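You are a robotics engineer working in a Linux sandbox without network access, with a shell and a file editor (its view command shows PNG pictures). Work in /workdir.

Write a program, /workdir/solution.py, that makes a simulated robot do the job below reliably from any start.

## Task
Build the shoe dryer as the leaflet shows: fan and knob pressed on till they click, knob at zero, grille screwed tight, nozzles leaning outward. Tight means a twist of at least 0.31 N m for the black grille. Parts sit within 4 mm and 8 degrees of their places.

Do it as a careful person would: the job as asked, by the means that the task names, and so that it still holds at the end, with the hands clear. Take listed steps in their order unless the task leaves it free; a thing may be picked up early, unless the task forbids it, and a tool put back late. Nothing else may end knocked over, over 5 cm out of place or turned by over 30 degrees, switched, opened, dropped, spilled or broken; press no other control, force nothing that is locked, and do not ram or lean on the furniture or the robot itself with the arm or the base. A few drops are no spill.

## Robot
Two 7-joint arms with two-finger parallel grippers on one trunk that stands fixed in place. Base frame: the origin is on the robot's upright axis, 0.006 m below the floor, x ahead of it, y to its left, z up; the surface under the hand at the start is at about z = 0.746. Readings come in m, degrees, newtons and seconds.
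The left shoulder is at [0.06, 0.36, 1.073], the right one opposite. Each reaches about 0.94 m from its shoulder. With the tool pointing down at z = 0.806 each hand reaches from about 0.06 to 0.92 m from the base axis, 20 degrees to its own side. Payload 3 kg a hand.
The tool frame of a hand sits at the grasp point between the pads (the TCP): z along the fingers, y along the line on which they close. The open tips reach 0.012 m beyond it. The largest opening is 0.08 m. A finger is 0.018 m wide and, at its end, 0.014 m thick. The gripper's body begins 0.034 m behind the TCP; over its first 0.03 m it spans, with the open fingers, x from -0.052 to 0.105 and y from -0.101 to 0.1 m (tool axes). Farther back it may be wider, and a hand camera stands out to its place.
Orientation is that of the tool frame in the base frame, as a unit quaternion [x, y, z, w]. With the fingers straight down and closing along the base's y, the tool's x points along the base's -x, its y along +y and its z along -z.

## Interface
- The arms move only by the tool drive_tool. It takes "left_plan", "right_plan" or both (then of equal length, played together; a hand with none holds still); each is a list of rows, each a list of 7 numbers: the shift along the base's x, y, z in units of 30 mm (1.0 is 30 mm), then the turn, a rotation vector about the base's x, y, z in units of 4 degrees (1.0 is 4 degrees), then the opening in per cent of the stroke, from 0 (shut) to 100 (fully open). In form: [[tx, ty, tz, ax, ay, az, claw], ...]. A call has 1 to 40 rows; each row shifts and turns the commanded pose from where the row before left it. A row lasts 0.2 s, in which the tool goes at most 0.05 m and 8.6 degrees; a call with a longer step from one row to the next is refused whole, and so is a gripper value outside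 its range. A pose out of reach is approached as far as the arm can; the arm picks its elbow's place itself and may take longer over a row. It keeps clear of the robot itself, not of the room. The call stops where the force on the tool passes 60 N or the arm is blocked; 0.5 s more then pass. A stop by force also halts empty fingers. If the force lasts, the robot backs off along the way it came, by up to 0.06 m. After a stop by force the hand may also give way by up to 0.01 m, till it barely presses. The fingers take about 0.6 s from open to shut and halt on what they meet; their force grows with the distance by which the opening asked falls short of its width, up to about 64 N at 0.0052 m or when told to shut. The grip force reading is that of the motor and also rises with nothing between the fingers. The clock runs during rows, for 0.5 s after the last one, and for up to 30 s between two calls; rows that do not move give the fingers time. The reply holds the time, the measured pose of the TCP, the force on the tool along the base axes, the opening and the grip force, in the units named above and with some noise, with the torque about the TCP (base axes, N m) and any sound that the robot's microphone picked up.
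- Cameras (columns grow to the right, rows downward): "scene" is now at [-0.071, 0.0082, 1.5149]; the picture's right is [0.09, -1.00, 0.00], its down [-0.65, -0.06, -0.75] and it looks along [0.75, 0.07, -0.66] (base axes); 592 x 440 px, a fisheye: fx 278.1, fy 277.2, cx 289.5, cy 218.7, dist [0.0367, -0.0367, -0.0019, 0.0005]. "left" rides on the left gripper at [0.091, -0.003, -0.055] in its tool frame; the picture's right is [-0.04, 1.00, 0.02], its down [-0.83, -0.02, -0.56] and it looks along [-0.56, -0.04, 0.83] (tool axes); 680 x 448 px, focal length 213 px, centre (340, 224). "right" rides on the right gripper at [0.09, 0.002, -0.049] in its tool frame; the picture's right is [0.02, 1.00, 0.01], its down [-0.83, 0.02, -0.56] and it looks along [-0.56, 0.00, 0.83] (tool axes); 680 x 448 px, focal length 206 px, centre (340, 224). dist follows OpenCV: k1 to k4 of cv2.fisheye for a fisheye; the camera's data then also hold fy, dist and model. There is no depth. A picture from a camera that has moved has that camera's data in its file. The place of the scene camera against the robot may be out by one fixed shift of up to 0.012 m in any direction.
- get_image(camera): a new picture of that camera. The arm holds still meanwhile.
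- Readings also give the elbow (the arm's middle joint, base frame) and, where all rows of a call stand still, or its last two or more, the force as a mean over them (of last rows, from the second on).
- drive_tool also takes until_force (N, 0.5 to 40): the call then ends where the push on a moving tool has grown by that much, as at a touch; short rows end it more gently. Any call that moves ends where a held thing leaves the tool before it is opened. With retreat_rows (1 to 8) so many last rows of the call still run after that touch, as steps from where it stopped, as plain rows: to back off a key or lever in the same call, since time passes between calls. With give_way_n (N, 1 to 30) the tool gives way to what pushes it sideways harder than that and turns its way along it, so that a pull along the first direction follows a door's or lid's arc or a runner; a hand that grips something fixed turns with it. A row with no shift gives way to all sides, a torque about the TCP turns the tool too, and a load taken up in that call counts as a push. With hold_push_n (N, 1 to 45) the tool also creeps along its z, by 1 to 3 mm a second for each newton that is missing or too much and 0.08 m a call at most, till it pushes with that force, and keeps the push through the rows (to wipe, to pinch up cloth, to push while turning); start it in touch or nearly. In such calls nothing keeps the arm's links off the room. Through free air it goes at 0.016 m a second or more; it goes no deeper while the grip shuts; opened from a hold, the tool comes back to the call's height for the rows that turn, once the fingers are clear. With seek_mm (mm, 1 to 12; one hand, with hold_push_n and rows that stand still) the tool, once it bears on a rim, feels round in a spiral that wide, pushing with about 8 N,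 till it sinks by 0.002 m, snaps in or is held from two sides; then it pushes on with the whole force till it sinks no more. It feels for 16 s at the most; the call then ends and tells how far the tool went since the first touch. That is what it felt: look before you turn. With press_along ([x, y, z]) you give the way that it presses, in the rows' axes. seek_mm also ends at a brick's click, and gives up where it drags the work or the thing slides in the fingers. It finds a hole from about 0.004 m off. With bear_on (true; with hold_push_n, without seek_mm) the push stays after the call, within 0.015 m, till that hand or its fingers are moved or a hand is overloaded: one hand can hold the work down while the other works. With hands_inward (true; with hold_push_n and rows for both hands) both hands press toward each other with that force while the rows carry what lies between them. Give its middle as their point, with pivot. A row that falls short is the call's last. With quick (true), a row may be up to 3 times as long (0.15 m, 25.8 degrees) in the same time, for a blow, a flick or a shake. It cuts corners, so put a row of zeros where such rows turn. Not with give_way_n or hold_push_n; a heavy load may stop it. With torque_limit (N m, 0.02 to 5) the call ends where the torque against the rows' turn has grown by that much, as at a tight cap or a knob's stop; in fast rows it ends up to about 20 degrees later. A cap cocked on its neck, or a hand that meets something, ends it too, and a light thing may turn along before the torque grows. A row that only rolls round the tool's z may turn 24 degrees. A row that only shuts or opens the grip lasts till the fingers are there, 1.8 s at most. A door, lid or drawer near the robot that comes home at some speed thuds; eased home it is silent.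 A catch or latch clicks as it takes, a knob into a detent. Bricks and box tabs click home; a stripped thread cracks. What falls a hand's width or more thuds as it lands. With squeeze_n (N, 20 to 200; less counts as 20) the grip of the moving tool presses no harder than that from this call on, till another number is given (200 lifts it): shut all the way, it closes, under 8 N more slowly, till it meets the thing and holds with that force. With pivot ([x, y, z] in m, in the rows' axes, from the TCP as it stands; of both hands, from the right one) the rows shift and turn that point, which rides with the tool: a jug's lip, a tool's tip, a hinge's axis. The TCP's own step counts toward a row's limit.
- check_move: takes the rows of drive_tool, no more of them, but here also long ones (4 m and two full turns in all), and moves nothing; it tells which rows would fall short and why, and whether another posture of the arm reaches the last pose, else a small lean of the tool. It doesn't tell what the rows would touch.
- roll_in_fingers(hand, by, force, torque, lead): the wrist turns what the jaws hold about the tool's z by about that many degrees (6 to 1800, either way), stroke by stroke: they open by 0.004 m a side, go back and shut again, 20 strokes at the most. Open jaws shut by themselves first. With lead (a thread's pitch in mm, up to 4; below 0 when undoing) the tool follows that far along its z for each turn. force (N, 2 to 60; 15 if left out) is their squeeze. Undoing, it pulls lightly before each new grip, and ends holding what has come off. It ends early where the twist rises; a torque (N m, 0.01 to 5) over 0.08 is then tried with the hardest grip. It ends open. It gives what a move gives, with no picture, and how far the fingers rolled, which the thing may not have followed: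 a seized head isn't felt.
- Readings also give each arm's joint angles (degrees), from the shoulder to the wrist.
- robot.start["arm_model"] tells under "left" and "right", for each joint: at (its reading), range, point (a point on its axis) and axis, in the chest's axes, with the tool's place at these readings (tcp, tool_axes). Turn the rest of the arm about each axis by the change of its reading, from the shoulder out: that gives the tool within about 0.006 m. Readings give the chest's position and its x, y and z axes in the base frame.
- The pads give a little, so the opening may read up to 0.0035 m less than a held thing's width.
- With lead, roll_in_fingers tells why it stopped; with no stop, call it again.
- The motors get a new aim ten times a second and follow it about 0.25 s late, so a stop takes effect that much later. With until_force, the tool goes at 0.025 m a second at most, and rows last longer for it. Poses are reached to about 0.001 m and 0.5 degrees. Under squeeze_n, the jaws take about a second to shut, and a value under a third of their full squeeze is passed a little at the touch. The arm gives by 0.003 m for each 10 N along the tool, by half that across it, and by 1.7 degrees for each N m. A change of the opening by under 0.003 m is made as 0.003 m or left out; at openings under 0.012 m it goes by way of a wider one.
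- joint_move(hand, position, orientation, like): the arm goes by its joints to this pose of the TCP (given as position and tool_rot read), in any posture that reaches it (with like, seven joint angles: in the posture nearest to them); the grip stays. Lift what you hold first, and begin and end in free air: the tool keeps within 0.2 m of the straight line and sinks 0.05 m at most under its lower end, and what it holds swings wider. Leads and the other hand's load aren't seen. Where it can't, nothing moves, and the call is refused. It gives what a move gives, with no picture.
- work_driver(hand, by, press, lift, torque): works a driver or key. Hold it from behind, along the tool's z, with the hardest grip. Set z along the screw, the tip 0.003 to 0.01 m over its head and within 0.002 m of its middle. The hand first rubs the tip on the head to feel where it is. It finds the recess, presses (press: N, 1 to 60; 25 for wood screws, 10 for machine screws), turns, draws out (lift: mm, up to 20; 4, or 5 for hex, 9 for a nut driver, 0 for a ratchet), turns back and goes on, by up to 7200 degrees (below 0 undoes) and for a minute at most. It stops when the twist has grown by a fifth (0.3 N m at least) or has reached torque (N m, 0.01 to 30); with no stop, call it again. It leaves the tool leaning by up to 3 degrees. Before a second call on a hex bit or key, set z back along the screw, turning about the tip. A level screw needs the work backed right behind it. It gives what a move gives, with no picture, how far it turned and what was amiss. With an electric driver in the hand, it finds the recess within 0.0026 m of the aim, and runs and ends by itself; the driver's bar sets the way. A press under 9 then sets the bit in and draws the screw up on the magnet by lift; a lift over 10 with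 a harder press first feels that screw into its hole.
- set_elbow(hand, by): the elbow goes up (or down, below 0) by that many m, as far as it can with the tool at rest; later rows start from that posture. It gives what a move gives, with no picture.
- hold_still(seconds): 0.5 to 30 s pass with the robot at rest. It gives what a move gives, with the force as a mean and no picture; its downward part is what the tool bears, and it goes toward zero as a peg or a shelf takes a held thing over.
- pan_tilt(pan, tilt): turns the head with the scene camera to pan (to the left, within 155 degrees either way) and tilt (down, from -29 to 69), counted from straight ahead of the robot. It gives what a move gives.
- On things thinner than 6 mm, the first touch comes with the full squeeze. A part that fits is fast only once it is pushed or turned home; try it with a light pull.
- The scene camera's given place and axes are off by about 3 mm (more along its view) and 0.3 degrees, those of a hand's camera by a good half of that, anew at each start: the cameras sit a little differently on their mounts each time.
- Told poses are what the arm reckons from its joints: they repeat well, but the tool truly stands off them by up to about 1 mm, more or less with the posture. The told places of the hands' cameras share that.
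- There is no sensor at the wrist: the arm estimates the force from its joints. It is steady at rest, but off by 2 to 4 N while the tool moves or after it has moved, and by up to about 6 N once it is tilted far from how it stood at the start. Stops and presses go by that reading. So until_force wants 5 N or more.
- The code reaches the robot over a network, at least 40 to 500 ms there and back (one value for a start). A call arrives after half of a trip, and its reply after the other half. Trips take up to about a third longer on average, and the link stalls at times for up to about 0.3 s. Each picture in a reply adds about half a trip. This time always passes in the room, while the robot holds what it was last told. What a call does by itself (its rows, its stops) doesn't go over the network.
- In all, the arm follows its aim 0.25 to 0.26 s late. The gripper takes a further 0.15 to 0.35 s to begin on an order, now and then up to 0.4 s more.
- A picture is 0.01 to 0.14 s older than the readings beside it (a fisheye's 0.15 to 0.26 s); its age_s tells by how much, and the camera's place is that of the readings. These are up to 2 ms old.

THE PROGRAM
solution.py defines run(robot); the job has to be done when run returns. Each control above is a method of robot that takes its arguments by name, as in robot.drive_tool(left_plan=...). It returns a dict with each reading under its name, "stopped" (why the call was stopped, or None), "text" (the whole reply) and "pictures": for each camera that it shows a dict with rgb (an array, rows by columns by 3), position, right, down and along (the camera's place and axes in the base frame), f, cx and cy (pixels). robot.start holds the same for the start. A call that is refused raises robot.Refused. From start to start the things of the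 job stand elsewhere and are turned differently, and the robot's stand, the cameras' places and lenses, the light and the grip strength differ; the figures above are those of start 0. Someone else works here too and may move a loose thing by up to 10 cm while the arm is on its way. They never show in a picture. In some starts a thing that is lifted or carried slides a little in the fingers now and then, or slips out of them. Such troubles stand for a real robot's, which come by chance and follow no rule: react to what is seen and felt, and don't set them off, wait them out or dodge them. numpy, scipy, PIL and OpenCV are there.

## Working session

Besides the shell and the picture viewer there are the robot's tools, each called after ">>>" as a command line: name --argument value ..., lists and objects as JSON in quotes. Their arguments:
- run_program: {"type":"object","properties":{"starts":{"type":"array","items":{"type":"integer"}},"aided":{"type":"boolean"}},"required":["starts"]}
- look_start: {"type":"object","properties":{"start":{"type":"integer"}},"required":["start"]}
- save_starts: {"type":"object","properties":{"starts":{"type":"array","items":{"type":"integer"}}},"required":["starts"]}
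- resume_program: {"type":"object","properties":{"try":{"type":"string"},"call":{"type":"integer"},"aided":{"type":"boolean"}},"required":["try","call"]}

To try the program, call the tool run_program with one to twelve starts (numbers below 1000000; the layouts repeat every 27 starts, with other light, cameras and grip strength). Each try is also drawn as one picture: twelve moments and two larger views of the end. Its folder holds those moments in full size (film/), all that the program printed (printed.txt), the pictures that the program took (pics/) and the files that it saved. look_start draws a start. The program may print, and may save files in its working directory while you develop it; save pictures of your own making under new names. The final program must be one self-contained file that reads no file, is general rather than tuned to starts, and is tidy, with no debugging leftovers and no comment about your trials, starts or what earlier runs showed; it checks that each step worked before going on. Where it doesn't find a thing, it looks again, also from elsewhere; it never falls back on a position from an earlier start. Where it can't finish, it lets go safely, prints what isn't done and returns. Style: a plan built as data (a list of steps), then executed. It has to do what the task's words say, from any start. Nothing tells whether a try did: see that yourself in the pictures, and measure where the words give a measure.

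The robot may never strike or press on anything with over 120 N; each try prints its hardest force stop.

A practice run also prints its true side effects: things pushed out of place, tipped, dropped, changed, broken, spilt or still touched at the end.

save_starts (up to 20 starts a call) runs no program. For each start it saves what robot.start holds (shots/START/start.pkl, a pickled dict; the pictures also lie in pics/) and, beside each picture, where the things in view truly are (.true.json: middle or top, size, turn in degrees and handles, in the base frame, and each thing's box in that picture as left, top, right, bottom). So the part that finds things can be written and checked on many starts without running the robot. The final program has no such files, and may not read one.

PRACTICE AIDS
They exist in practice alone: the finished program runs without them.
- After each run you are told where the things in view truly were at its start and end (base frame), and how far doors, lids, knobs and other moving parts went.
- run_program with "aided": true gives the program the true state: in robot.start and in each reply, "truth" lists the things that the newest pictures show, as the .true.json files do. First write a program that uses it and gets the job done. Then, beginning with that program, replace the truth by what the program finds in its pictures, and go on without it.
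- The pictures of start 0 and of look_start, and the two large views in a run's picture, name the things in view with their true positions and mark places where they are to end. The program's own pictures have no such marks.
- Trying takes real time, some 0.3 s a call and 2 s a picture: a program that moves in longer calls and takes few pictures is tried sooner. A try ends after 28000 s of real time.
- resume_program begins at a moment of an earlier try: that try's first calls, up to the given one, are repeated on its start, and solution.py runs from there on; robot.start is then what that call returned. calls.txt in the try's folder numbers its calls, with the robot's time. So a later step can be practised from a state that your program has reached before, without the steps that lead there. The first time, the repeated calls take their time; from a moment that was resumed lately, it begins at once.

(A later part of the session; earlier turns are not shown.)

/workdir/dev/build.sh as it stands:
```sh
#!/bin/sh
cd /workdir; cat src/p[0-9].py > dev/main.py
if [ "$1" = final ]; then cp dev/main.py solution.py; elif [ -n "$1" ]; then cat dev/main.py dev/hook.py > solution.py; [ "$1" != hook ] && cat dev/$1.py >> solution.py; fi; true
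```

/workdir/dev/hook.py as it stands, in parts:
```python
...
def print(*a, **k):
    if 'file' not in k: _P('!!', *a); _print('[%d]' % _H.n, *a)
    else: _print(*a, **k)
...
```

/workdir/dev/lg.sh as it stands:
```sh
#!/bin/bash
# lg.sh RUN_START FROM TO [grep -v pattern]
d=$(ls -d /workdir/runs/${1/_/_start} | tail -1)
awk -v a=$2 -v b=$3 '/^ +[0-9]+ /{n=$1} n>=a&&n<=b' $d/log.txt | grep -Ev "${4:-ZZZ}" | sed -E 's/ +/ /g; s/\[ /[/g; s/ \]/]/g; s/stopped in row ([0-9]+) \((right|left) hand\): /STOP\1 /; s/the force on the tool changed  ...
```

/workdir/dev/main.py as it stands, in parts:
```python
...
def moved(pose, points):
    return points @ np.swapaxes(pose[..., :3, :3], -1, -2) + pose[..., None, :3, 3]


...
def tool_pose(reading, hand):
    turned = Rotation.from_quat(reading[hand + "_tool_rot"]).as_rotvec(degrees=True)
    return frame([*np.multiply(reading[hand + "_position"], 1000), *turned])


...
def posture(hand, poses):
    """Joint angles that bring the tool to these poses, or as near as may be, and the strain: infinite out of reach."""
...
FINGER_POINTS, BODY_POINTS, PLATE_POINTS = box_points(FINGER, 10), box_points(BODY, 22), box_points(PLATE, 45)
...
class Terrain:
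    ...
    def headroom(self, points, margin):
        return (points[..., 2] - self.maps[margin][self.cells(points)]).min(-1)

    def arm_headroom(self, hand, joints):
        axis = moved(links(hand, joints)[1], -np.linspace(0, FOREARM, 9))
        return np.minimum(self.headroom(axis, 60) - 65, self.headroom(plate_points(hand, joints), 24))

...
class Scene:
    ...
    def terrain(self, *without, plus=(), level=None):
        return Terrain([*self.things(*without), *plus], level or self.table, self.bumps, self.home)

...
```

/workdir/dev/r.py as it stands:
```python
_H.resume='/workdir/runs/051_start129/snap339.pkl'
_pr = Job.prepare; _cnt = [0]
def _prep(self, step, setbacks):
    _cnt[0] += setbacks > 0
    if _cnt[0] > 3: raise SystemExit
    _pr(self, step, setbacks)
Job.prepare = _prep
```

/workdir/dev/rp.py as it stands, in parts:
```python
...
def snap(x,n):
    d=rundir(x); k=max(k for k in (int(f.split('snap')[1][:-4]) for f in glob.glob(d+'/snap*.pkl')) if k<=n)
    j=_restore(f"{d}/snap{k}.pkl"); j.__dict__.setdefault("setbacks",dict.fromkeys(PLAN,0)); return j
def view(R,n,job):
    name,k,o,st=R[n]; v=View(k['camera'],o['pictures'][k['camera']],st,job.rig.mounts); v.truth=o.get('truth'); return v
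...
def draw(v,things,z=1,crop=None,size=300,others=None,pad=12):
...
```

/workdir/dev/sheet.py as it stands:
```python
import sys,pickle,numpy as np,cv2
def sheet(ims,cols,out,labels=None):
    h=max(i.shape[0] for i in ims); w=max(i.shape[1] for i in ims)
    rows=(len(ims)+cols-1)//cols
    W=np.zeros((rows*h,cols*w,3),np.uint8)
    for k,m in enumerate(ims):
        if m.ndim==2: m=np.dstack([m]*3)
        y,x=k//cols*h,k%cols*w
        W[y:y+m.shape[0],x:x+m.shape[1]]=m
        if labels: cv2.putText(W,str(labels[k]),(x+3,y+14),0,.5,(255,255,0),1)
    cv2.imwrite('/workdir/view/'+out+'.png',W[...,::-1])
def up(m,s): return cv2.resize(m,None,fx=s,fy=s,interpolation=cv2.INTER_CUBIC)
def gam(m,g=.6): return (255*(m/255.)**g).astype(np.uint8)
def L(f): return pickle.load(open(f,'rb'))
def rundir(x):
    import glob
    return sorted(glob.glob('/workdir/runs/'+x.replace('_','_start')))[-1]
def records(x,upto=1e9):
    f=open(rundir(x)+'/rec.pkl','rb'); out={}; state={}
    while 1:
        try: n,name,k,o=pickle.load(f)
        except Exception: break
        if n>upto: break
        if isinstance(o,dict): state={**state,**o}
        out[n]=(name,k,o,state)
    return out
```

View /workdir/view/a.png

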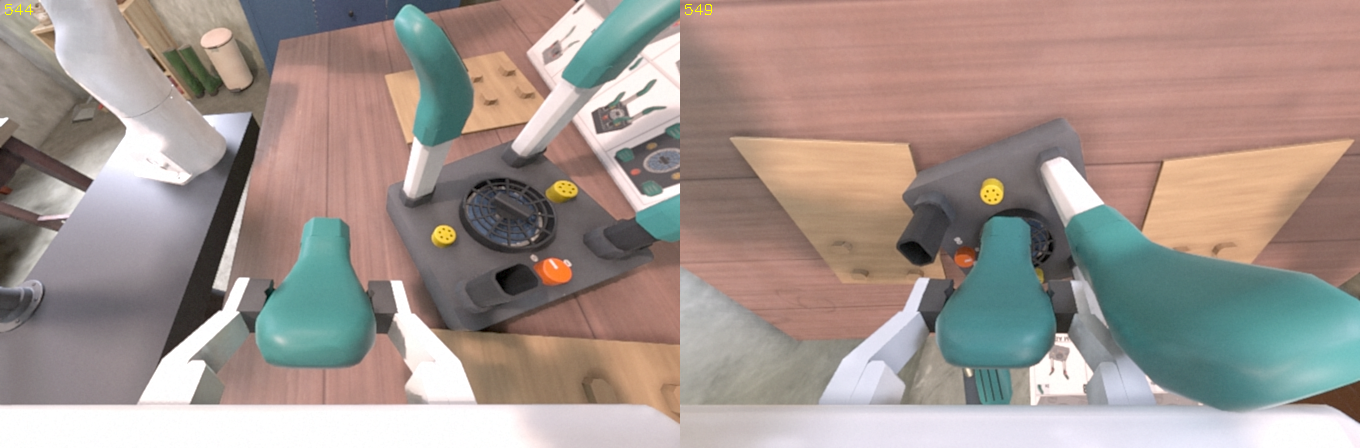

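```bash
cd /workdir/dev && W=170 ./lg.sh 058_1008 478 526; ls /workdir/runs/058_start1008 | head -30; ls /workdir/runs/058_start1008/film
```

```text
 478 t654 L approach/travel/drive 4 [116.2 -32.4 -68.8] -> [692. 493.3 1008.1] F [0.4 1. 0.9] Tz -0.02 w52.5 E35
 479 t655 L approach/travel/drive 4 [86.3 -55.6 -106.2] -> [778.1 438. 903.4] F [0.2 1.2 -0.2] Tz 0.01 w52.5 E29
 480 t656 L travel/reach/drive 1 [0.1 -0.1 -11.4] -> [778. 437.1 891.7] F [0.1 0.7 1.] Tz 0.1 w52.5 E28
 481 img left approach/watch/look
 follow nozzle 0.62 [0.8 0.6 -0.3 0.1 0. -0.5] 
 482 t657 L approach/reach/drive 1 [0.8 0.6 -17.4] -> [778.7 438.7 874.2] F [1.7 -0.3 1.2] Tz -0.05 w52.5 E28
 483 t659 L approach/lower/drive 9 [0.1 -0.1 -44.4] until_force=6 -> [779.2 438.5 829.8] F [-1.3 -0.7 -1.2] Tz 0.05 w52.5 E31
 short 0.2
 484 img left approach/watch/look
 follow nozzle 0.63 [0. -0.2 -0.4 -0. 0.1 0.2] 
 486 t663 L take_hold/close_on/grip 1 [0. 0. 0.] -> [779.2 438.3 829.8] F [-1.2 -0.7 -1.1] Tz 0.03 w43.5 E31
 487 img left lifts_alone/watch/look
 held nozzle 0.59 0.39 [0.1 0.1 0.1 0.1 0. -0.1] 
 488 t664 L lifts_alone/reach/drive 3 [0. 0. 17.1] -> [779.1 437.9 846.3] F [0.5 -0.4 -0.7] Tz -0.17 w43.5 E31
 490 img left lifts_alone/watch/look
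 held nozzle 0.61 0.58 [-0.4 -0.3 -0.1 -0. -0. -0.] 
 LOAD -0.5 stays 0.50 nozzle free foot 8.0 []
 491 t667 L carry/travel/drive 1 [0.1 -0.2 23.4] -> [778.6 437.9 869.8] F [0.8 -0.2 1.1] Tz 0.13 w43.5 E30
 492 t670 L carry/travel/drive 8 [-110.7 -137.8 153.3] -> [668.7 300.4 1023.2] F [1. 0.7 0.1] Tz -0.02 w43.5 E22
 493 t671 L carry/travel/drive 6 [69.7 -156.9 -19.4] -> [738.2 143.2 1004.3] F [-0.3 -0.5 0.3] Tz -0.09 w43.5 E48
 494 t672 L travel/reach/drive 1 [-0. 0. -27.7] -> [738.5 143.4 975.6] F [-0.5 -0.9 0.2] Tz 0.11 w43.5 E51
 495 img left insert/watch/look
 held nozzle 0.61 0.36 [-0.1 0. -0. -0. -0. -0.1] 
 follow base 0.52 [-0. 0.5 0.1 -0. -0. -0.1] 
 follow short duct 0.29 [0.1 -0.1 0.8 0.3 0.2 -0.4] 
 496 t674 L insert/reach/drive 2 [0.3 -0.8 -16.1] -> [738.7 142.6 959.8] F [-0.4 1. 0.5] Tz -0.02 w43.5 E52
 497 img left insert/watch/look
 held nozzle 0.58 0.37 [-0.1 0. 0. -0. -0. -0.1] 
 follow base 0.53 [0.3 0.2 0.1 -0. -0. 0.] 
 follow short duct None [0. 0. 0. 0. 0. 0.] 
 498 t676 L goes_in/lower/drive 7 [0.2 0.2 -30.9] until_force=6 -> [739.6 142.4 935.2] F [-0.5 0.9 0.3] Tz 0.03 w43.5 E52 STOP7 force
 short 6.1
 499 img left insert/goes_in/look
 held nozzle 0.58 0.38 [-0. 0.1 -0. -0.1 0. -0.] 
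 500 t678 L release/lift_off/grip 1 [0. 0. 0.] -> [738.7 142. 935.4] F [0.3 0.7 -0.4] Tz 0.07 w53.5 E52
 501 t679 L lift_off/back_out/drive 6 [-0.7 -1. 60.9] -> [738.5 141.3 996.3] F [1.3 0.3 -0.5] Tz -0.19 w53.5 E46
 502 img left gauge/watch/look
 follow base 0.51 [-0.4 0.1 0. -0. -0. -0.] 
 follow nozzle 0.63 [0.1 -0.2 -0.4 -0.2 0.1 0.4] 
 gauge -0.4
== STEP second low nozzle 0 call 502 t 679.3 cpu 123
 ROUTE nozzle [608.5 648.8 765.7] pick left g322 lean6 hand_over right g55 lean65 insert right g55 lean0
 503 t690 L approach/travel/drive 8 [-13.1 247.8 50.2] -> [725.1 387.9 1046.5] F [0.5 0.2 0.1] Tz -0.01 w42.5 E54
 504 t692 L approach/travel/drive 9 [-116.8 223.9 -200.6] -> [607.8 612.8 845.3] F [0.1 0.2 0.2] Tz 0.0 w42.5 E99
 505 t693 L approach/travel/raise_elbow set_e 1 [0 0 0] hand=left by=0.01962838178661923 -> [607.8 612.6 845.6] F [-0.3 0.6 0.8] Tz 0.0 w42.5 E50
 506 t695 L travel/reach/drive 1 [0.2 -0. -5.8] -> [608.7 613.4 838.9] F [-0.1 0.9 0.9] Tz 0.04 w42.5 E51
 507 img left approach/watch/look
 follow nozzle 0.57 [-0.4 -0.8 -0.2 0.2 -0.2 -0.2] 
 508 t696 L approach/reach/drive 1 [-0.5 -1. -16.9] -> [607.7 612.1 822.6] F [1.2 -0.1 1.3] Tz 0.06 w42.5 E52
 509 t698 L approach/lower/drive 8 [0.2 -0. -37.5] until_force=6 -> [607.7 612.2 785.] F [-0.4 -1. 1.6] Tz 0.06 w42.5 E54
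 short -0.2
 510 img left approach/watch/look
 follow nozzle 0.69 [0.2 -0.2 -0.1 -0.2 -0.5 0.7] 
 511 t699 L take_hold/reach/drive 1 [0.2 -0.3 -0.1] -> [608. 611. 785.3] F [0.9 -0.1 0.6] Tz -0.01 w42.5 E53
 513 t702 L take_hold/close_on/grip 1 [0. 0. 0.] -> [608.5 611.2 785.] F [1.2 0.2 0.5] Tz -0.06 w33.3 E53
 514 img left lifts_alone/watch/look
 held nozzle 0.69 0.65 [-0. -0.4 0. 0.4 0. -0.1] 
 515 t704 L lifts_alone/reach/drive 3 [0.2 -0.2 16.9] -> [608.9 611.4 801.9] F [0.1 -0.7 0.9] Tz -0.24 w32.5 E52
 517 img left lifts_alone/watch/look
 held nozzle 0.35 0.64 [1.9 0.4 17.3 0.3 -0.6 -0.1] 
 LOAD -0.1 stays 0.30 nozzle free foot 0.3 []
 518 t707 L carry/travel/drive 2 [0.3 0.1 25.7] -> [608.1 611.2 827.3] F [0.3 0.6 0.6] Tz -0.02 w32.5 E51
 519 t710 L carry/travel/drive 11 [-75.9 -166.4 37.1] -> [532.7 445. 864.5] F [1.3 -0.7 1.] Tz -0.1 w32.5 E3
 520 t714 L carry/travel/drive 16 [-88.5 -171.1 191.7] -> [444.2 273.3 1056.4] F [1. 0.4 -0.2] Tz -0.03 w32.5 E2
 521 t715 L travel/reach/drive 4 [0. 0.1 -112.5] -> [444.7 273.7 944.5] F [1.6 0.2 0.9] Tz -0.35 w32.5 E1
 522 img left hand_over/watch/look
 held nozzle 0.65 0.45 [1.1 0.3 0. -0.5 3.2 -0.1] 
 523 t717 R hand_over/travel/drive 5 [37. 126.5 -6.8] -> [376.8 -183.9 1083.6] F [-0.2 -0.5 -0.6] Tz -0.16 w59.0 E1
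 524 t719 R hand_over/travel/drive 5 [44.1 127.1 -17.2] -> [421.6 -56.8 1066.7] F [-0.2 0.8 -1.2] Tz -0.16 w59.0 E3
 525 t720 R hand_over/travel/drive 6 [39.8 104.3 -57.3] -> [461. 47.1 1009.3] F [0. -1. -2.1] Tz 0.0 w59.0 E3
 526 t721 R travel/reach/drive 1 [0. 0.1 -8.8] -> [460.8 47.4 1000.4] F [-2.2 -0.3 -0.6] Tz -0.34 w59.0 E3
calls.txt
film
film.png
log.txt
pics
printed.txt
rec.pkl
snap0.pkl
snap1019.pkl
snap1057.pkl
snap114.pkl
snap1184.pkl
snap1253.pkl
snap1310.pkl
snap1316.pkl
snap1337.pkl
snap1448.pkl
snap1551.pkl
snap1595.pkl
snap1615.pkl
snap1635.pkl
snap1649.pkl
snap1671.pkl
snap1748.pkl
snap1818.pkl
snap185.pkl
snap249.pkl
snap276.pkl
snap309.pkl
snap335.pkl
00_0s.png
01_72s.png
02_156s.png
03_315s.png
04_598s.png
05_912s.png
06_1140s.png
07_1580s.png
08_2157s.png
09_2796s.png
10_3137s.png
11_3623s.png
```

```bash
cd /workdir/dev && cat rp.py && cat v.py && cat hook.py | head -120
```

```text
"""replay helpers: job=replay('014_10',snap,upto) runs the current code on recorded replies"""
import os; os.environ['OMP_NUM_THREADS']='1'; os.environ['OPENBLAS_NUM_THREADS']='1'
import sys,glob,time,pickle
from sheet import *
exec(compile(open('/workdir/dev/main.py').read(),'/workdir/dev/main.py','exec'))
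exec(open('/workdir/dev/hook.py').read().split("_lk = likeness")[0])
_s=open('/workdir/dev/hook.py').read(); exec(_s[_s.index('def _restore'):_s.index("_wrap(Job, 'prepare'")])
np.set_printoptions(precision=2)
def snap(x,n):
    d=rundir(x); k=max(k for k in (int(f.split('snap')[1][:-4]) for f in glob.glob(d+'/snap*.pkl')) if k<=n)
    j=_restore(f"{d}/snap{k}.pkl"); j.__dict__.setdefault("setbacks",dict.fromkeys(PLAN,0)); return j
def view(R,n,job):
    name,k,o,st=R[n]; v=View(k['camera'],o['pictures'][k['camera']],st,job.rig.mounts); v.truth=o.get('truth'); return v
def true_thing(v,shape,near):
    c=[x for x in v.truth if _tn(shape.name) in x['name']]; x=min(c,key=lambda x:norm(np.array(x['centre'])*1000-near))
    return Thing(shape,shift(*np.array(x['centre'])*1000)@turn(z=x['yaw'])@shift(*-shape.middle))
def draw(v,things,z=1,crop=None,size=300,others=None,pad=12):
    lo=np.zeros(2,int); m=gam(v.rgb,.7)
    if crop is not None:
        uv=v.pixel(moved(v.inward@crop.pose,crop.shape.corners)); lo=np.clip(uv.min(0)-pad,0,[650,420]).astype(int); hi=np.clip(uv.max(0)+pad,lo+20,[680,448]).astype(int)
        m=m[lo[1]:hi[1],lo[0]:hi[0]]; z=size/max(hi-lo)
    m=cv2.resize(m,None,fx=z,fy=z,interpolation=cv2.INTER_CUBIC)
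    for t in things:
        o=Outline(t,v,[x for x in (others or things) if x is not t],0)
        for q in (v.pixel(o.points)-lo+.5)*z-.5: cv2.circle(m,tuple(np.round(q).astype(int).tolist()),0 if z<2.5 else 1,(255,0,0) if t.shape.name!='knob' else (0,0,255),-1)
    return m
"""v.py RUN CALL... : contact sheet of pictures; -z crop zoom"""
import sys,glob,cv2,numpy as np
from sheet import *
a=sys.argv[1:]; z='-z' in a; a=[x for x in a if x!='-z']; ims=[]; lab=[]
for x in a:
    if '_' in x: R=records(x); continue
    name,k,o,_=R[int(x)]; m=gam(np.asarray(o['pictures'][k['camera']]['rgb']),.75)
    ims.append(up(m[130:370,200:480],2) if z else m); lab.append(x)
sheet(ims,min(len(ims),3 if z else 2),'a',lab)


# ---- dev hook
import pickle as _pk, time as _tm, sys as _sys, traceback as _tb, os as _os
np.set_printoptions(suppress=True, linewidth=200, precision=1)
class _H:
    n = 0; log = None; rec = None; truth = []; job = None; t = 0; resume = None; last = None
def _P(*a):
    if _H.log is None: _H.log = open('log.txt', 'w')
    print(*a, file=_H.log, flush=True)
def _tn(n): return {'long duct': 'long white', 'short duct': 'short black', 'nozzle': 'teal nozzle'}.get(n, n)
def _err(t):
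    c = [x for x in _H.truth or [] if _tn(t.shape.name) in x['name']]
    if not c: return ''
    x = min(c, key=lambda x: norm(np.array(x['centre']) * 1000 - t.middle))
    yaw = np.degrees(np.arctan2(t.pose[1, 0], t.pose[0, 0])); per = {'fan': 30, 'filter': 1e-3, 'cartridge': 1e-3, 'grille': 180, 'long duct': 180, 'short duct': 180}.get(t.shape.name, 360)
    return 'err %s yaw %.0f tilt %.1f/%d' % (t.middle - np.array(x['centre']) * 1000, (yaw - x['yaw'] + per / 2) % per - per / 2, angle(t.pose[:3, 2], np.array([0, 0, 1])), x['tilt'])
class _Rec:
    def __init__(s, robot):
        s.r = robot; s.start = robot.start; s.Refused = robot.Refused; s.f = open('rec.pkl', 'wb'); _pk.dump((_H.n, 'start', {}, dict(robot.start)), s.f)
    def __getattr__(s, name):
        def f(**k):
            st = [fr.name for fr in _tb.extract_stack()[:-2] if not fr.name.startswith(('_', '<')) and fr.name not in ('play', 'run', 'carry_out', 'main')]
            try: o = getattr(s.r, name)(**k)
            except s.Refused as e:
                _H.n += 1; _P(_H.n, 'REFUSED', name, e); _pk.dump((_H.n, name, k, str(e)), s.f); raise
            _H.n += 1; _pk.dump((_H.n, name, k, dict(o)), s.f); s.f.flush()
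            if name == 'get_image': _H.truth = o.get('truth'); _P(' ', _H.n, 'img', k['camera'], '/'.join(st[-3:])); return o
            if name == 'hold_still': return o
            h = k.get('hand') or ('left' if 'left_plan' in k else 'right'); rows = np.array(k.get(h + '_plan', [[0] * 7]))
            if h + '_position' not in o: _P(' ', _H.n, name, o['text']); return o
            _H.t = o['time_s']; T = tool_pose(o, h)
            extra = [l for l in o['text'].split('\n') if l and not l.startswith(('time_s', 'left_', 'right_', 'chest', 'head')) and 'joints allow' not in l]
            _P(' ', _H.n, 't%.0f' % _H.t, h[0].upper(), '/'.join(st[-3:]), name[:5] * (name != 'drive_tool'), len(rows), rows[:, :3].sum(0) * 30, *[f'{a}={b}' for a, b in k.items() if 'plan' not in a and a != 'press_along'],
               '->', T[:3, 3], 'F', np.array(o[h + '_contact_force']), 'Tz', o[h + '_torque'][2], 'w%.1f' % (o[h + '_gripper_width'] * 1000), 'E%.0f' % norm(links(h, posture(h, T)[0])[0][:3, 3] - np.array(o[h + '_elbow']) * 1000), *[e[:130] for e in extra])
            return o
        return f
def _wrap(cls, name, before=None, after=None):
    if not hasattr(cls, name): return
    old = getattr(cls, name)
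    def _f(self, *a, **k):
        c = before(self, *a, **k) if before else None
        r = old(self, *a, **k)
        if after: after(self, r, c, *a, **k)
        return r
    setattr(cls, name, _f)
_lk = likeness
def likeness(thing, *a, **k):
    r = _lk(thing, *a, **k); _H.prev, _H.last = _H.last, r
    return r
def _snap(self, step, setbacks):
    _H.job = self; robot = self.rig.robot; self.rig.robot = None; g = self.grips; self.grips = {}
    _pk.dump(_plain((self, RANDOM.bit_generator.state)), open(f'snap{_H.n}.pkl', 'wb')); self.rig.robot = robot; self.grips = g
    _P('== STEP', step.name, setbacks, 'call', _H.n, 't', _H.t, 'cpu %.0f' % _tm.process_time())
def _plain(o, memo=None):
    import io
    class P(_pk.Pickler):
        def persistent_id(s, x):
            if isinstance(x, type) and globals().get(x.__name__) is x and x.__module__ == Job.__module__: return ('cls', x.__name__)
            if isinstance(x, Kind): return ('kind', [k for k in KINDS if KINDS[k] is x][0])
    b = io.BytesIO(); P(b).dump(o); return b.getvalue()
def _restore(path):
    import io
    class U(_pk.Unpickler):
        def persistent_load(s, p): return globals()[p[1]] if p[0] == 'cls' else KINDS[p[1]]
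    job, state = U(io.BytesIO(_pk.load(open(path, 'rb')))).load(); RANDOM.bit_generator.state = state
    return job
_wrap(Job, 'prepare', _snap)
def _route(self, r, c, step, *a, **k):
    if r: _P('  ROUTE', r[0].shape.name, r[0].middle, *['%s %s g%d lean%.0f' % (m.action, m.hand, m.grip, angle((m.place @ self.grips[r[0].shape.name].poses[m.grip])[:3, 2], DOWN[:3, 2])) for m in r[1]])
_wrap(Job, 'route', None, _route)
_wrap(Job, 'follow_held', lambda s, *a, **k: s.held.pose.copy(), lambda s, r, c, *a, **k: _P('      held', s.held.shape.name, _H.prev and round(float(_H.prev), 2), _H.last and round(float(_H.last), 2), way(c, s.held.pose), _err(s.carried)))
_wrap(Scene, 'follow', lambda s, t, *a, **k: t.pose.copy(), lambda s, r, c, t, *a, **k: _P('      follow', t.shape.name, _H.last and round(float(_H.last), 2), way(c, t.pose), _err(t), '' if r else 'LOST'))
_wrap(Scene, 'search', None, lambda s, r, c, shape, *a, **k: _P('      search', shape.name, r and (r.middle, _err(r))))
_wrap(Scene, 'survey', None, lambda s, r, c: _P('  SURVEY scale %.4f table %.1f' % (s.base.shape.scale, s.table), *[way(np.eye(4), m) for m in s.rig.mounts.values()], s.missing()))
_wrap(Job, 'gauge', None, lambda s, r, c, step, hand, part: _P('      gauge %.1f' % (part.foot - s.scene.seat(step)[2, 3])))
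_wrap(Rig, 'lower', None, lambda s, r, c, *a, **k: _P('      short %.1f' % r))
_print = print
def print(*a, **k):
    if 'file' not in k: _P('!!', *a); _print('[%d]' % _H.n, *a)
    else: _print(*a, **k)
_run = run
def run(robot):
    if _H.resume:
        _H.n = int(_H.resume.split('snap')[1][:-4]); job = _restore(_H.resume); init = Job.__init__
        def again(self, r):
            init(self, r); fresh = self.__dict__.copy(); self.__dict__.update(job.__dict__)
            for part in ('rig', 'scene'):
                for key, v in fresh[part].__dict__.items(): getattr(self, part).__dict__.setdefault(key, v)
            self.rig.robot = r
        Job.__init__ = again
    _run(_Rec(robot))
    print('time', _H.t, 'cpu %.0f' % _tm.process_time())
_gs = ground_stays
def ground_stays(*a):
    _H.gs = _gs(*a); return _H.gs
_wrap(Job, 'lifts_alone', None, lambda s, r, c, hand, *a: _P('      LOAD %.1f stays %.2f' % (s.rig.idle[hand][2] - _H.w[2], _H.gs), s.held.shape.name, 'free' if r else 'STUCK', 'foot %.1f' % (s.picked.foot - s.scene.table), [(x['name'][:3], round(1000 * (x['foot_top_z'][1] - x['foot_top_z'][0]))) for x in _H.truth or [] if 'board' in x['name']]))
_wrap(Rig, 'weigh', None, lambda s, r, *a: setattr(_H, 'w', r))
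```

```bash
cd /workdir && cat src/p3.py
```

```text
# ------------------------------------------------------------------------------------------------------ the arms

SIDE = {"left": 1, "right": -1}
OTHER = {"left": "right", "right": "left"}
DOWN = turn(y=180)
UPPER_ARM, FOREARM, WRIST = (82.5, 0, 316), (-82.5, 0, 384), (-88, 0, 207)
# Joints 1, 2, 4, 5, 6 and 7, all counted right-handed; joint 3 stays at zero. The limits keep clear of singular postures.
LIMITS = {"left": np.array([(-95, -60, 36, -150, 15, -112), (95, 92, 165, 150, 165, 202)]),
          "right": np.array([(-95, -60, 36, -150, 15, -202), (95, 92, 165, 150, 165, 112)])}
# Boxes in the tool frame: a finger from its pad outward; the body, the camera and the wrist.
FINGER = np.array([((-9, 0, -7), (9, 14, 12)), ((-10, 3, -20), (10, 20, -7)), ((-11, 9, -34), (11, 27, -18))])
BODY = np.array([((-21, -101, -60), (21, 101, -34)), ((-31, -102, -100), (31, 102, -55)),
                 ((-52, -17, -78), (-21, 17, -35)), ((21, -10, -100), (76, 10, -48)), ((76, -22, -85), (106, 22, -39)),
                 ((-46, -46, -260), (46, 46, -100))])
PLATE = np.array([((-45, 60, -180), (45, 120, 40))])  # the forearm's inner side, in the frame of joint 5


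def shoulder(hand):
    return np.array([60, 360 * SIDE[hand], 1073])


def parked(hand, home):
    """Where a hand waits while the other one works on a base that stands at home."""
    return shift(340, SIDE[hand] * (310 + max(0, SIDE[hand] * home[1, 3])), 1090) @ DOWN


def links(hand, joints):
    """The frames of the elbow, the wrist and the tool."""
    q = np.moveaxis(joints, -1, 0)
    elbow = shift(*shoulder(hand)) @ turn(z=q[0]) @ turn(y=q[1]) @ shift(*UPPER_ARM)
    wrist = elbow @ turn(y=q[2]) @ shift(*FOREARM)
    return elbow, wrist, wrist @ turn(z=q[3]) @ turn(y=q[4]) @ shift(*WRIST) @ turn(z=q[5])


def posture(hand, poses):
    """Joint angles that bring the tool to these poses, or as near as may be, and the strain: infinite out of reach."""
    upper, fore, along = norm(UPPER_ARM), norm(FOREARM), poses[..., :3, 2]
    upper_slant, fore_slant = (np.arctan2(link[0], link[2]) for link in (UPPER_ARM, FOREARM))
    low, high = LIMITS[hand]
    flange = poses[..., :3, 3] - WRIST[2] * along - shoulder(hand)
    wrist = flange * 0.87
    for _ in range(12):
        span = norm(wrist, axis=-1)
        bend = np.arccos(np.clip((span ** 2 - upper ** 2 - fore ** 2) / (2 * upper * fore), -1, 0.99))
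        swing = np.arctan2(wrist[..., 1], wrist[..., 0])
        lift = np.arccos(wrist[..., 2] / span) - np.arctan2(fore * np.sin(bend), upper + fore * np.cos(bend))
        pitch = lift + bend - fore_slant
        forearm = np.stack([np.sin(pitch) * np.cos(swing), np.sin(pitch) * np.sin(swing), np.cos(pitch)], -1)
        aside = forearm - (forearm * along).sum(-1, keepdims=True) * along
        miss = flange + WRIST[0] * aside / (norm(aside, axis=-1, keepdims=True) + 1e-9) - wrist
        wrist = wrist + 0.8 * miss
    hinge = np.stack([-np.sin(swing), np.cos(swing), 0 * swing], -1)
    rest = np.stack([np.cross(hinge, forearm), hinge, forearm], -2) @ poses[..., :3, :3]
    joints = np.degrees(np.stack([swing, lift - upper_slant, bend + upper_slant - fore_slant,
                                  np.arctan2(rest[..., 1, 2], rest[..., 0, 2]), np.arccos(np.clip(rest[..., 2, 2], -1, 1)),
                                  np.arctan2(rest[..., 2, 1], -rest[..., 2, 0])], -1))
    middle = (low + high) / 2
    joints = (joints - middle + 180) % 360 - 180 + middle
    room = np.minimum(joints - low, high - joints)
    strain = (ramp(room, 25, 0) ** 2).sum(-1) + 0.002 * abs(joints[..., 5]) + 0.003 * abs(joints[..., 3])
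    return joints, np.where((room.min(-1) > 0) & (norm(miss, axis=-1) < 1), strain, np.inf)


def box_points(boxes, spacing):
    points = []
    for low, high in boxes:
        grid = lattice(*(np.linspace(a, b, int(np.ceil((b - a) / spacing)) + 1) for a, b in zip(low, high)))
        points.append(grid[((grid == low) | (grid == high)).sum(1) > 1])
    return np.concatenate(points)


FINGER_POINTS, BODY_POINTS, PLATE_POINTS = box_points(FINGER, 10), box_points(BODY, 22), box_points(PLATE, 45)


def finger_points(opening):
    one = FINGER_POINTS + np.multiply.outer(opening, (0, 0.5, 0))[..., None, :]
    return np.concatenate([one, one * (1, -1, 1)], -2)


def plate_points(hand, joints):
    return moved(links(hand, joints)[1] @ turn(z=joints[..., 3]), PLATE_POINTS * (1, -SIDE[hand], 1))


def raised(tool, height):
    """The tool so much higher, by the way that leaves alone what is between its open pads."""
    up = (0, 0, 1) - tool[..., :3, 1] * tool[..., 2:3, 1]
    return shift(*(height * up / np.maximum(up[..., 2:], 0.5)).T) @ tool


def gaps_to_gripper(points, opening):
    """How near points in the tool frame come to the fingers and to the rest of the gripper."""
    def gap(boxes, spots):
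        return np.min([np.maximum(low - spots, spots - high).max(-1).min(-1) for low, high in boxes], 0)

    folded = points.copy()
    folded[..., 1] = abs(points[..., 1]) - opening / 2
    return gap(FINGER, folded), gap(BODY, points)


class Terrain:
    """The height of the table and of the things on it, as maps widened by several margins."""
    CORNER, CELL, SIZE = np.array([0, -900]), 2, (700, 1000)

    def __init__(self, things, table, bumps=(), home=np.eye(4)):
        self.home = home
        heights = np.full(self.SIZE, table, np.float32)
        for points in [*(moved(thing.pose, thing.shape.skin) for thing in things), *bumps]:
            np.maximum.at(heights, self.cells(points), points[:, 2])
        self.maps = {margin: cv2.dilate(heights, cv2.getStructuringElement(cv2.MORPH_ELLIPSE, (margin + 1,) * 2))
                     for margin in (2, 6, 12, 24)}
        self.maps[60] = cv2.dilate(self.maps[24], np.ones((31, 31)))

    def cells(self, points):
        return tuple(np.clip(((points[..., k] - self.CORNER[k]) / self.CELL).astype(int), 0, self.SIZE[k] - 1) for k in (0, 1))

    def headroom(self, points, margin):
        return (points[..., 2] - self.maps[margin][self.cells(points)]).min(-1)

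    def arm_headroom(self, hand, joints):
        axis = moved(links(hand, joints)[1], -np.linspace(0, FOREARM, 9))
        return np.minimum(self.headroom(axis, 60) - 65, self.headroom(plate_points(hand, joints), 24))

    def lowest_of_arm(self, hand, pose):
        """Where the forearm has most likely touched something, with the tool at this pose."""
        points = plate_points(hand, posture(hand, pose)[0])[:, None]
        return points[self.headroom(points, 60).argmin()] + (0, 0, 20)

    def has_room(self, hand, joints):
        """Whether the wrist can rise past the other hand and keeps within the table's width, beyond which nothing is known."""
        _, wrist, tool = links(hand, joints)
        points = np.stack([link[..., :3, 3] for link in (wrist, tool @ shift(z=-WRIST[2]))], -2)
        apart = norm(np.maximum(points - parked(OTHER[hand], self.home)[:3, 3] - (0, 0, 70), (-np.inf, -np.inf, 0)), axis=-1)
        return ((abs(moved(inv(self.home), points)[..., 1]) < 640) & (apart > 200)).all(-1)

    def cost(self, hand, poses, openings):
        """How awkward it is for the hand to stand at these poses with open fingers; infinite where it can't."""
        joints, cost = posture(hand, poses)
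        for some in np.array_split(np.flatnonzero(cost < np.inf), len(poses) // 2000 + 1):
            if len(some):
                fingers, body = (np.hstack([moved(poses[some], points), moved(raised(poses[some], 25), points[..., ::3, :])])
                                 for points in (finger_points(openings[some]), BODY_POINTS))
                arm = self.arm_headroom(hand, joints[some])
                free = ((self.headroom(fingers, 2) > 0.5) & (self.headroom(body, 6) > 3) & (arm > 0)
                        & self.has_room(hand, joints[some]))
                tight = (1.5 * ramp(self.headroom(fingers, 6), 2, 0) + 0.5 * ramp(self.headroom(fingers, 12), 2, 0)
                         + ramp(self.headroom(body, 12), 12, 3) + 0.5 * ramp(self.headroom(body, 24), 15, 3)
                         + 2 * ramp(arm, 20, 0))
                cost[some] += np.where(free, tight + 3 * abs(poses[some, 2, 1]), np.inf)
        return cost

    def lifted(self, hand, poses, points):
        """The poses of a path, raised in one arch to carry the arm and these points of the tool frame over everything."""
        height, arm = poses[:, 2, 3], self.arm_headroom(hand, posture(hand, poses)[0])
        lack = np.maximum(25 - self.headroom(moved(poses, points), 24), 10 - arm)
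        needed = cv2.dilate(height + np.maximum(lack, 0), np.ones((3, 1)))[:, 0]
        needed = np.minimum(np.maximum.accumulate(needed), np.maximum.accumulate(needed[::-1])[::-1])
        return within_reach(hand, shift(z=needed - height) @ poses)

    def path(self, hand, start, goal, points, loaded):
        """Tool poses along which the joints go evenly. A load goes round in front of tall things, to stay low."""
        first, last = posture(hand, np.array([start, goal]))[0]
        count = int(max(abs(last - first) / (2, 2, 2, 5, 5, 8))) + 2
        poses = links(hand, np.linspace(first, last, max(count, 20 * loaded)))[2]
        poses[0], poses[-1] = start, goal
        paths = {0: self.lifted(hand, poses, points)}
        for depth in (60, 110, 160) * loaded:
            path = self.lifted(hand, shift(x=-depth * np.sin(np.linspace(0, np.pi, len(poses)))) @ poses, points)
            joints, strain = posture(hand, path[1:-1])
            if strain.max() < np.inf and self.has_room(hand, joints).all() and (inv(self.home) @ path)[:, 0, 3].min() > -200:
                paths[depth] = path
        return paths[min(paths, key=lambda depth: paths[depth][:, 2, 3].mean() + paths[depth][:, 2, 3].max() + depth / 4)]


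def within_reach(hand, poses):
    """The poses, drawn in toward the shoulder where the arm is too short."""
    return links(hand, posture(hand, poses)[0])[2]


# ---------------------------------------------------------------------------------------------- grips and routes

def pokes(part):
    """Tool poses, upright and leaning every way, in which the shut fingertips rest on top of the part."""
    skin = moved(part.pose, part.shape.skin)
    crest = skin[np.argmax(skin[:, 2] - 0.25 * norm(skin[:, :2] - part.middle[:2], axis=1))]
    about, lean = lattice(range(0, 360, 15), (-30, -15, 0, 15, 30, 45, 60)).T
    return shift(*crest) @ turn(z=about) @ turn(y=180 + lean) @ shift(9 * np.sign(lean), 0, -12)


class Grips:
    """All the ways to hold a shape: the tool's pose in the shape's frame, the width held and how poor a hold it is."""
    SLACK = 9

    def __init__(self, shape):
        found = []
        for place, width, beyond, turns, poorness in shape.kind.holds:
            for vector, tilt in product(turns, range(-170, 190, 10 if len(turns) > 2 else 5)):
                pose = shift(*np.multiply(place, shape.scale)) @ turn(*vector) @ turn(y=180 + tilt) @ shift(z=beyond - 12)
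                fingers, body = gaps_to_gripper(moved(inv(pose), shape.skin[:1500]), width * shape.scale + 3)
                if fingers > -1 and body > 3:
                    lean = angle(pose[:3, 2], DOWN[:3, 2])
                    found.append((pose, width * shape.scale, poorness, (lean / 40) ** 2 + lean / 20 + max(0, pose[2, 0])))
        self.poses, self.widths, self.poorness, self.askew = map(np.array, zip(*found))
        self.openings = self.widths + self.SLACK
        self.shape, self.clashes = shape, {}

    def costs(self, places, terrain, allowed):
        """The cost of each grip for each hand with the shape at each of these poses, where allowed(hand, tools)."""
        tools = np.asarray(places)[:, None] @ self.poses
        costs = np.full((len(places), 2, len(self.poses)), np.inf)
        for k, hand in enumerate(HANDS):
            place, grip = np.nonzero(allowed(hand, tools))
            costs[place, k, grip] = terrain.cost(hand, tools[place, grip], self.openings[grip])
        return costs

    def clash(self, taken):
        """For each grip, how much it is in the way of the other hand at the grip taken."""
        if taken not in self.clashes:
            others = inv(self.poses[taken]) @ self.poses
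            tips, knuckles = gaps_to_gripper(moved(others, finger_points(self.openings)), self.openings[taken])
            bodies = np.min([knuckles, *gaps_to_gripper(moved(others, BODY_POINTS), self.openings[taken])], 0)
            self.clashes[taken] = np.where((tips > 6) & (bodies > 15), ramp(tips, 20, 6) + 2 * ramp(bodies, 45, 15), np.inf)
        return self.clashes[taken]


def from_above(hand, tools):
    return (tools[..., 2, 2] < -0.25) & (abs(tools[..., 2, 1]) < 0.7)


def from_own_side(hand, tools):
    return (SIDE[hand] * tools[..., 1, 2] < -0.35) & (tools[..., 2, 2] < 0.1) & (tools[..., 0, 2] > -0.3)


@dataclass(frozen=True)
class Move:
    action: str        # pick, set_down, hand_over, insert, draw or drag
    hand: str
    grip: int
    place: np.ndarray  # the part's pose


class Router:
    """Works back from a part's seats to the cheapest chain of moves that brings a loose part there."""

    def __init__(self, grips, action, seats, terrain):
        self.grips, self.terrain = grips, terrain
        costs = grips.costs(seats, terrain, from_above) + grips.askew + grips.poorness
        self.cost = costs.min(0)
        self.chain = {(h, g): [Move(action, HANDS[h], g, seats[s])] for (h, g), s in np.ndenumerate(costs.argmin(0))}

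    def by_table(self, places, costs):
        """Yields the cost and the chain for each grip from which the part can be set down and picked anew."""
        onward = (costs + self.cost).reshape(len(places), -1).min(1)
        total = costs + onward[:, None, None] + 0.3 * self.grips.askew + 4
        for (h, g), p in np.ndenumerate(total.argmin(0)):
            yield h, g, total[p, h, g], [Move("set_down", HANDS[h], g, places[p])]

    def by_air(self, places, costs):
        """Yields the cost and the chain for each grip from which the other hand can take the part."""
        for taker, hand in enumerate(HANDS):
            onward = costs[:, taker] + self.cost[taker]
            for taken in np.argsort(onward.min(0))[:40]:
                total = costs[:, 1 - taker] + onward[:, taken, None] + self.grips.clash(taken) + 5
                for g in np.flatnonzero(total.min(0) < np.inf):
                    p = total[:, g].argmin()
                    yield 1 - taker, g, total[p, g], [Move("hand_over", hand, taken, places[p]), *self.chain[taker, taken]]

    def extend(self, table, air):
        """Allows one more change of grip, at the given places and costs on the table and in the air."""
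        for h, g, cost, chain in [*self.by_table(*table), *self.by_air(*air)]:
            if cost + self.grips.poorness[g] < self.cost[h, g]:
                self.cost[h, g], self.chain[h, g] = cost + self.grips.poorness[g], chain

    def route(self, parts, picks, on_table, in_air):
        """The part to take, of those with the costs picks, and its moves; None where there is no way."""
        stations = None
        for limit in (6, 14, np.inf):
            total = picks + self.cost
            if total.min() < limit:
                p, h, g = np.unravel_index(total.argmin(), total.shape)
                return parts[p], [Move("pick", HANDS[h], g, parts[p].pose), *self.chain[h, g]]
            stations = stations or [(places, self.grips.costs(places, self.terrain, allowed))
                                    for places, allowed in ((on_table, from_above), (in_air, from_own_side))]
            self.extend(*stations)
        return None
```

```bash
cd /workdir/dev && ./build.sh && cat > t1.py <<'E'
from rp import *
j=snap('058_1008',502); R=records('058_1008'); s=j.scene
print(s.base.middle, s.home[:3,3], s.table, [ (n,t.middle) for n,t in s.seated.items()])
ims=[];lab=[]
for n in (502,522,530,533,544,549):
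    v=view(R,n,j); ims.append(draw(v,[s.base,*s.seated.values()])); lab.append(str(n))
sheet(ims,2,'a',lab)
for n in (526,527,529):
    T=tool_pose(R[n][2],'left'); print(T); print(s.terrain().headroom(moved(T,BODY_POINTS),6), s.terrain().headroom(moved(T,BODY_POINTS),24), s.terrain().arm_headroom('left',posture('left',T)[0]), R[n][2]['left_torque'],R[n][2]['left_contact_force'],R[n][2]['left_joint angles'], posture('left',T))
E
python3 t1.py
```

```text
[631.89 214.02 789.52] [635.62 215.17 745.11] 749.225819756688 [('fan', array([631.97, 214.11, 790.79])), ('filter', array([632.07, 214.44, 814.05])), ('grille', array([631.81, 214.05, 821.57])), ('knob', array([633.19, 135.28, 815.84])), ('first cartridge', array([550.04, 212.73, 796.59])), ('second cartridge', array([713.3 , 215.76, 796.47])), ('first long duct', array([548.73, 284.42, 872.22])), ('second long duct', array([712.13, 287.78, 872.31])), ('first high nozzle', array([724.48, 287.82, 969.86])), ('second high nozzle', array([536.55, 283.63, 968.83])), ('first short duct', array([551.76, 140.25, 843.77])), ('second short duct', array([714.67, 143.54, 844.72])), ('first low nozzle', array([727.6 , 143.  , 911.98]))]
[[ -0.19   0.98  -0.03 444.3 ]
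 [  0.49   0.07  -0.87 274.  ]
 [ -0.85  -0.18  -0.49 943.7 ]
 [  0.     0.     0.     1.  ]]
-50.35538224298989 -87.05297556058781 295.4684239926646 [-0.21, 0.08, -0.2] [2.0, -0.2, -0.3] [-11.0, -1.7, 1.1, 149.7, 64.1, 71.3, -134.9] (array([  9.9 ,  -1.76, 149.7 , -64.04,  71.25, 134.81]), array(0.61))
[[ -0.18   0.98  -0.   443.4 ]
 [  0.44   0.08  -0.89 157.1 ]
 [ -0.88  -0.17  -0.45 945.2 ]
 [  0.     0.     0.     1.  ]]
-63.89485435163465 -73.53030708742847 110.94846803012138 [-0.23, -0.33, 0.46] [-3.2, 6.2, 3.5] [-1.4, -1.9, 10.0, 151.3, 82.8, 63.4, -135.0] (array([ -8.54,  -1.94, 151.39, -82.58,  63.15, 135.05]), array(0.73))
[[ -0.18   0.98  -0.01 445.1 ]
 [  0.44   0.07  -0.9  156.2 ]
 [ -0.88  -0.17  -0.44 945.6 ]
 [  0.     0.     0.     1.  ]]
-61.88637931120843 -75.07878390972803 110.61222505731894 [-0.06, -0.96, 1.24] [-6.9, 12.5, 9.9] [-1.5, -1.3, 9.9, 150.7, 82.2, 64.0, -134.9] (array([ -8.4 ,  -1.41, 150.76, -82.01,  63.78, 134.86]), array(0.7))
```

View /workdir/view/a.png

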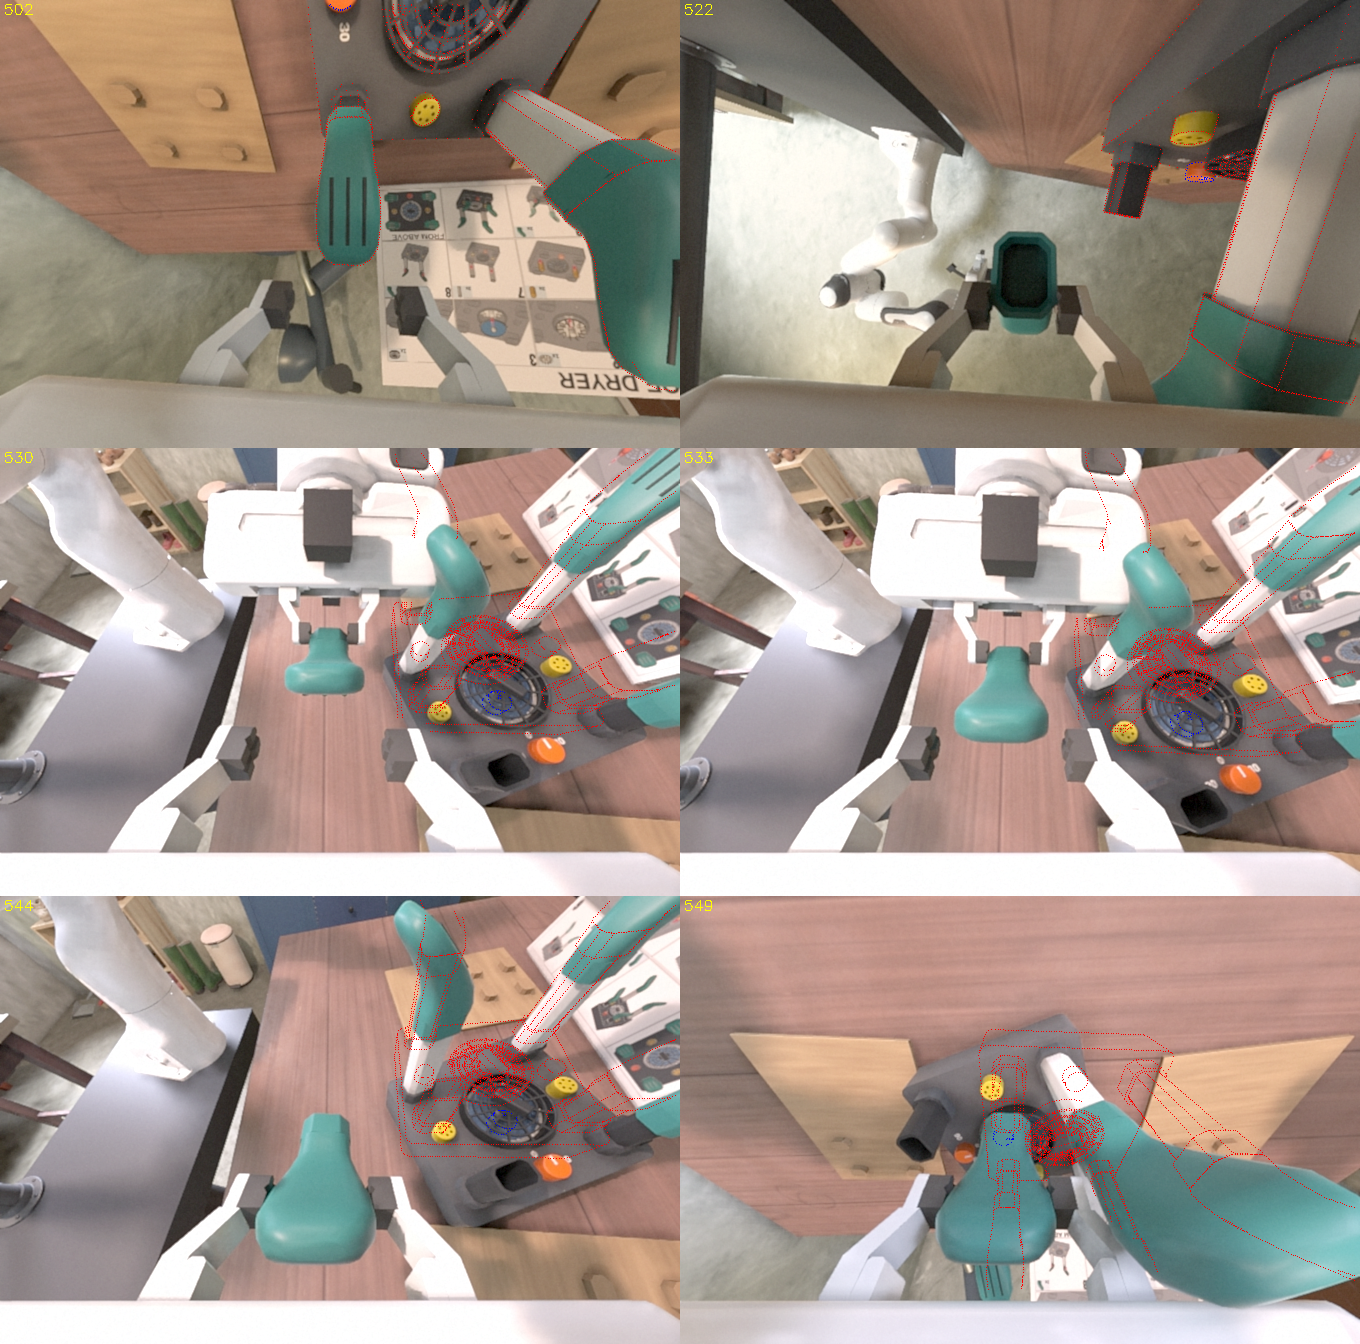

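```bash
cd /workdir/dev && sed -n 1,60p ../src/p1.py && cat ed.py && cat rs.sh
```

```text
"""Builds the shoe dryer of the leaflet.

Every thing is found by fitting its shape to the pictures of the hand cameras. For each step of PLAN a grip is
chosen that suits both where the part lies and where it goes, if need be by way of the table or the other hand.
Lengths are in mm, angles in degrees, and poses are 4 x 4 matrices in the robot's base frame.
"""
from dataclasses import dataclass
from functools import cached_property, reduce
from itertools import product

import cv2
import numpy as np
from numpy.linalg import inv, norm
from scipy.spatial import ConvexHull, cKDTree
from scipy.spatial.transform import Rotation


# ------------------------------------------------------------------------------------------------------ the plan

@dataclass(frozen=True)
class Step:
    name: str
    kind: str
    seat: tuple           # the middle of the part's underside on the dryer's base, whose dial is at -y
    depth: float          # how far the part slides in before it sits
    turns: tuple          # the turns on the base that are all as the leaflet shows
    finish: str = "rest"  # rest, click or screw
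    onto: str = None      # the step whose part carries this one, where that is not the base


ANY_TURN = tuple(range(0, 360, 15))
PLAN = [
    Step("fan", "fan", (0, 0, 30.4), 10.7, ANY_TURN, "click"),
    Step("filter", "filter", (0, 0, 60), 9.3, ANY_TURN),
    Step("grille", "grille", (0, 0, 61), 8.3, ANY_TURN, "screw"),
    Step("knob", "knob", (0, -83, 60.5), 8.7, (0,), "click"),
    Step("first cartridge", "cartridge", (-86, 0, 26), 34, ANY_TURN),
    Step("second cartridge", "cartridge", (86, 0, 26), 34, ANY_TURN),
    Step("first long duct", "long duct", (-86, 76, 60), 22, (0, 180)),
    Step("second long duct", "long duct", (86, 76, 60), 22, (0, 180)),
    Step("first high nozzle", "nozzle", (86, 76, 180), 20, (0,), onto="second long duct"),
    Step("second high nozzle", "nozzle", (-86, 76, 180), 20, (180,), onto="first long duct"),
    Step("first short duct", "short duct", (-86, -76, 60), 22, (0, 180)),
    Step("second short duct", "short duct", (86, -76, 60), 22, (0, 180)),
    Step("first low nozzle", "nozzle", (86, -76, 120), 20, (0,), onto="second short duct"),
    Step("second low nozzle", "nozzle", (-86, -76, 120), 20, (180,), onto="first short duct"),
]


class Setback(Exception):
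    """Something did not go as planned: the step has to look again and start over."""


# ------------------------------------------------------------------------------------------------------ geometry

RANDOM = np.random.default_rng(0)


def frame(change):
    """Poses from rows of three shifts and a rotation vector."""
def ed(f,*pairs):
    f='/workdir/src/'+f+'.py' if '/' not in f else f
    s=open(f).read()
    for a,b in zip(pairs[::2],pairs[1::2]):
        assert s.count(a)==1,(s.count(a),a)
        s=s.replace(a,b)
    open(f,'w').write(s)
def between(f,a,b,new):
    f='/workdir/src/'+f+'.py'; s=open(f).read(); assert s.count(a)==1,(s.count(a),a)
    i=s.index(a); j=s.index(b,i+1) if b else len(s)
    open(f,'w').write(s[:i]+new+s[j:])
#!/bin/bash
# rs.sh RUN_START CALL [max setbacks]
cat > /workdir/dev/r.py <<F
_H.resume='/workdir/runs/${1/_/_start}/snap$2.pkl'
_pr = Job.prepare; _cnt = [0]
def _prep(self, step, setbacks):
    _cnt[0] += setbacks > 0
    if _cnt[0] > ${3:-0}: raise SystemExit
    _pr(self, step, setbacks)
Job.prepare = _prep
F
/workdir/dev/build.sh r
```

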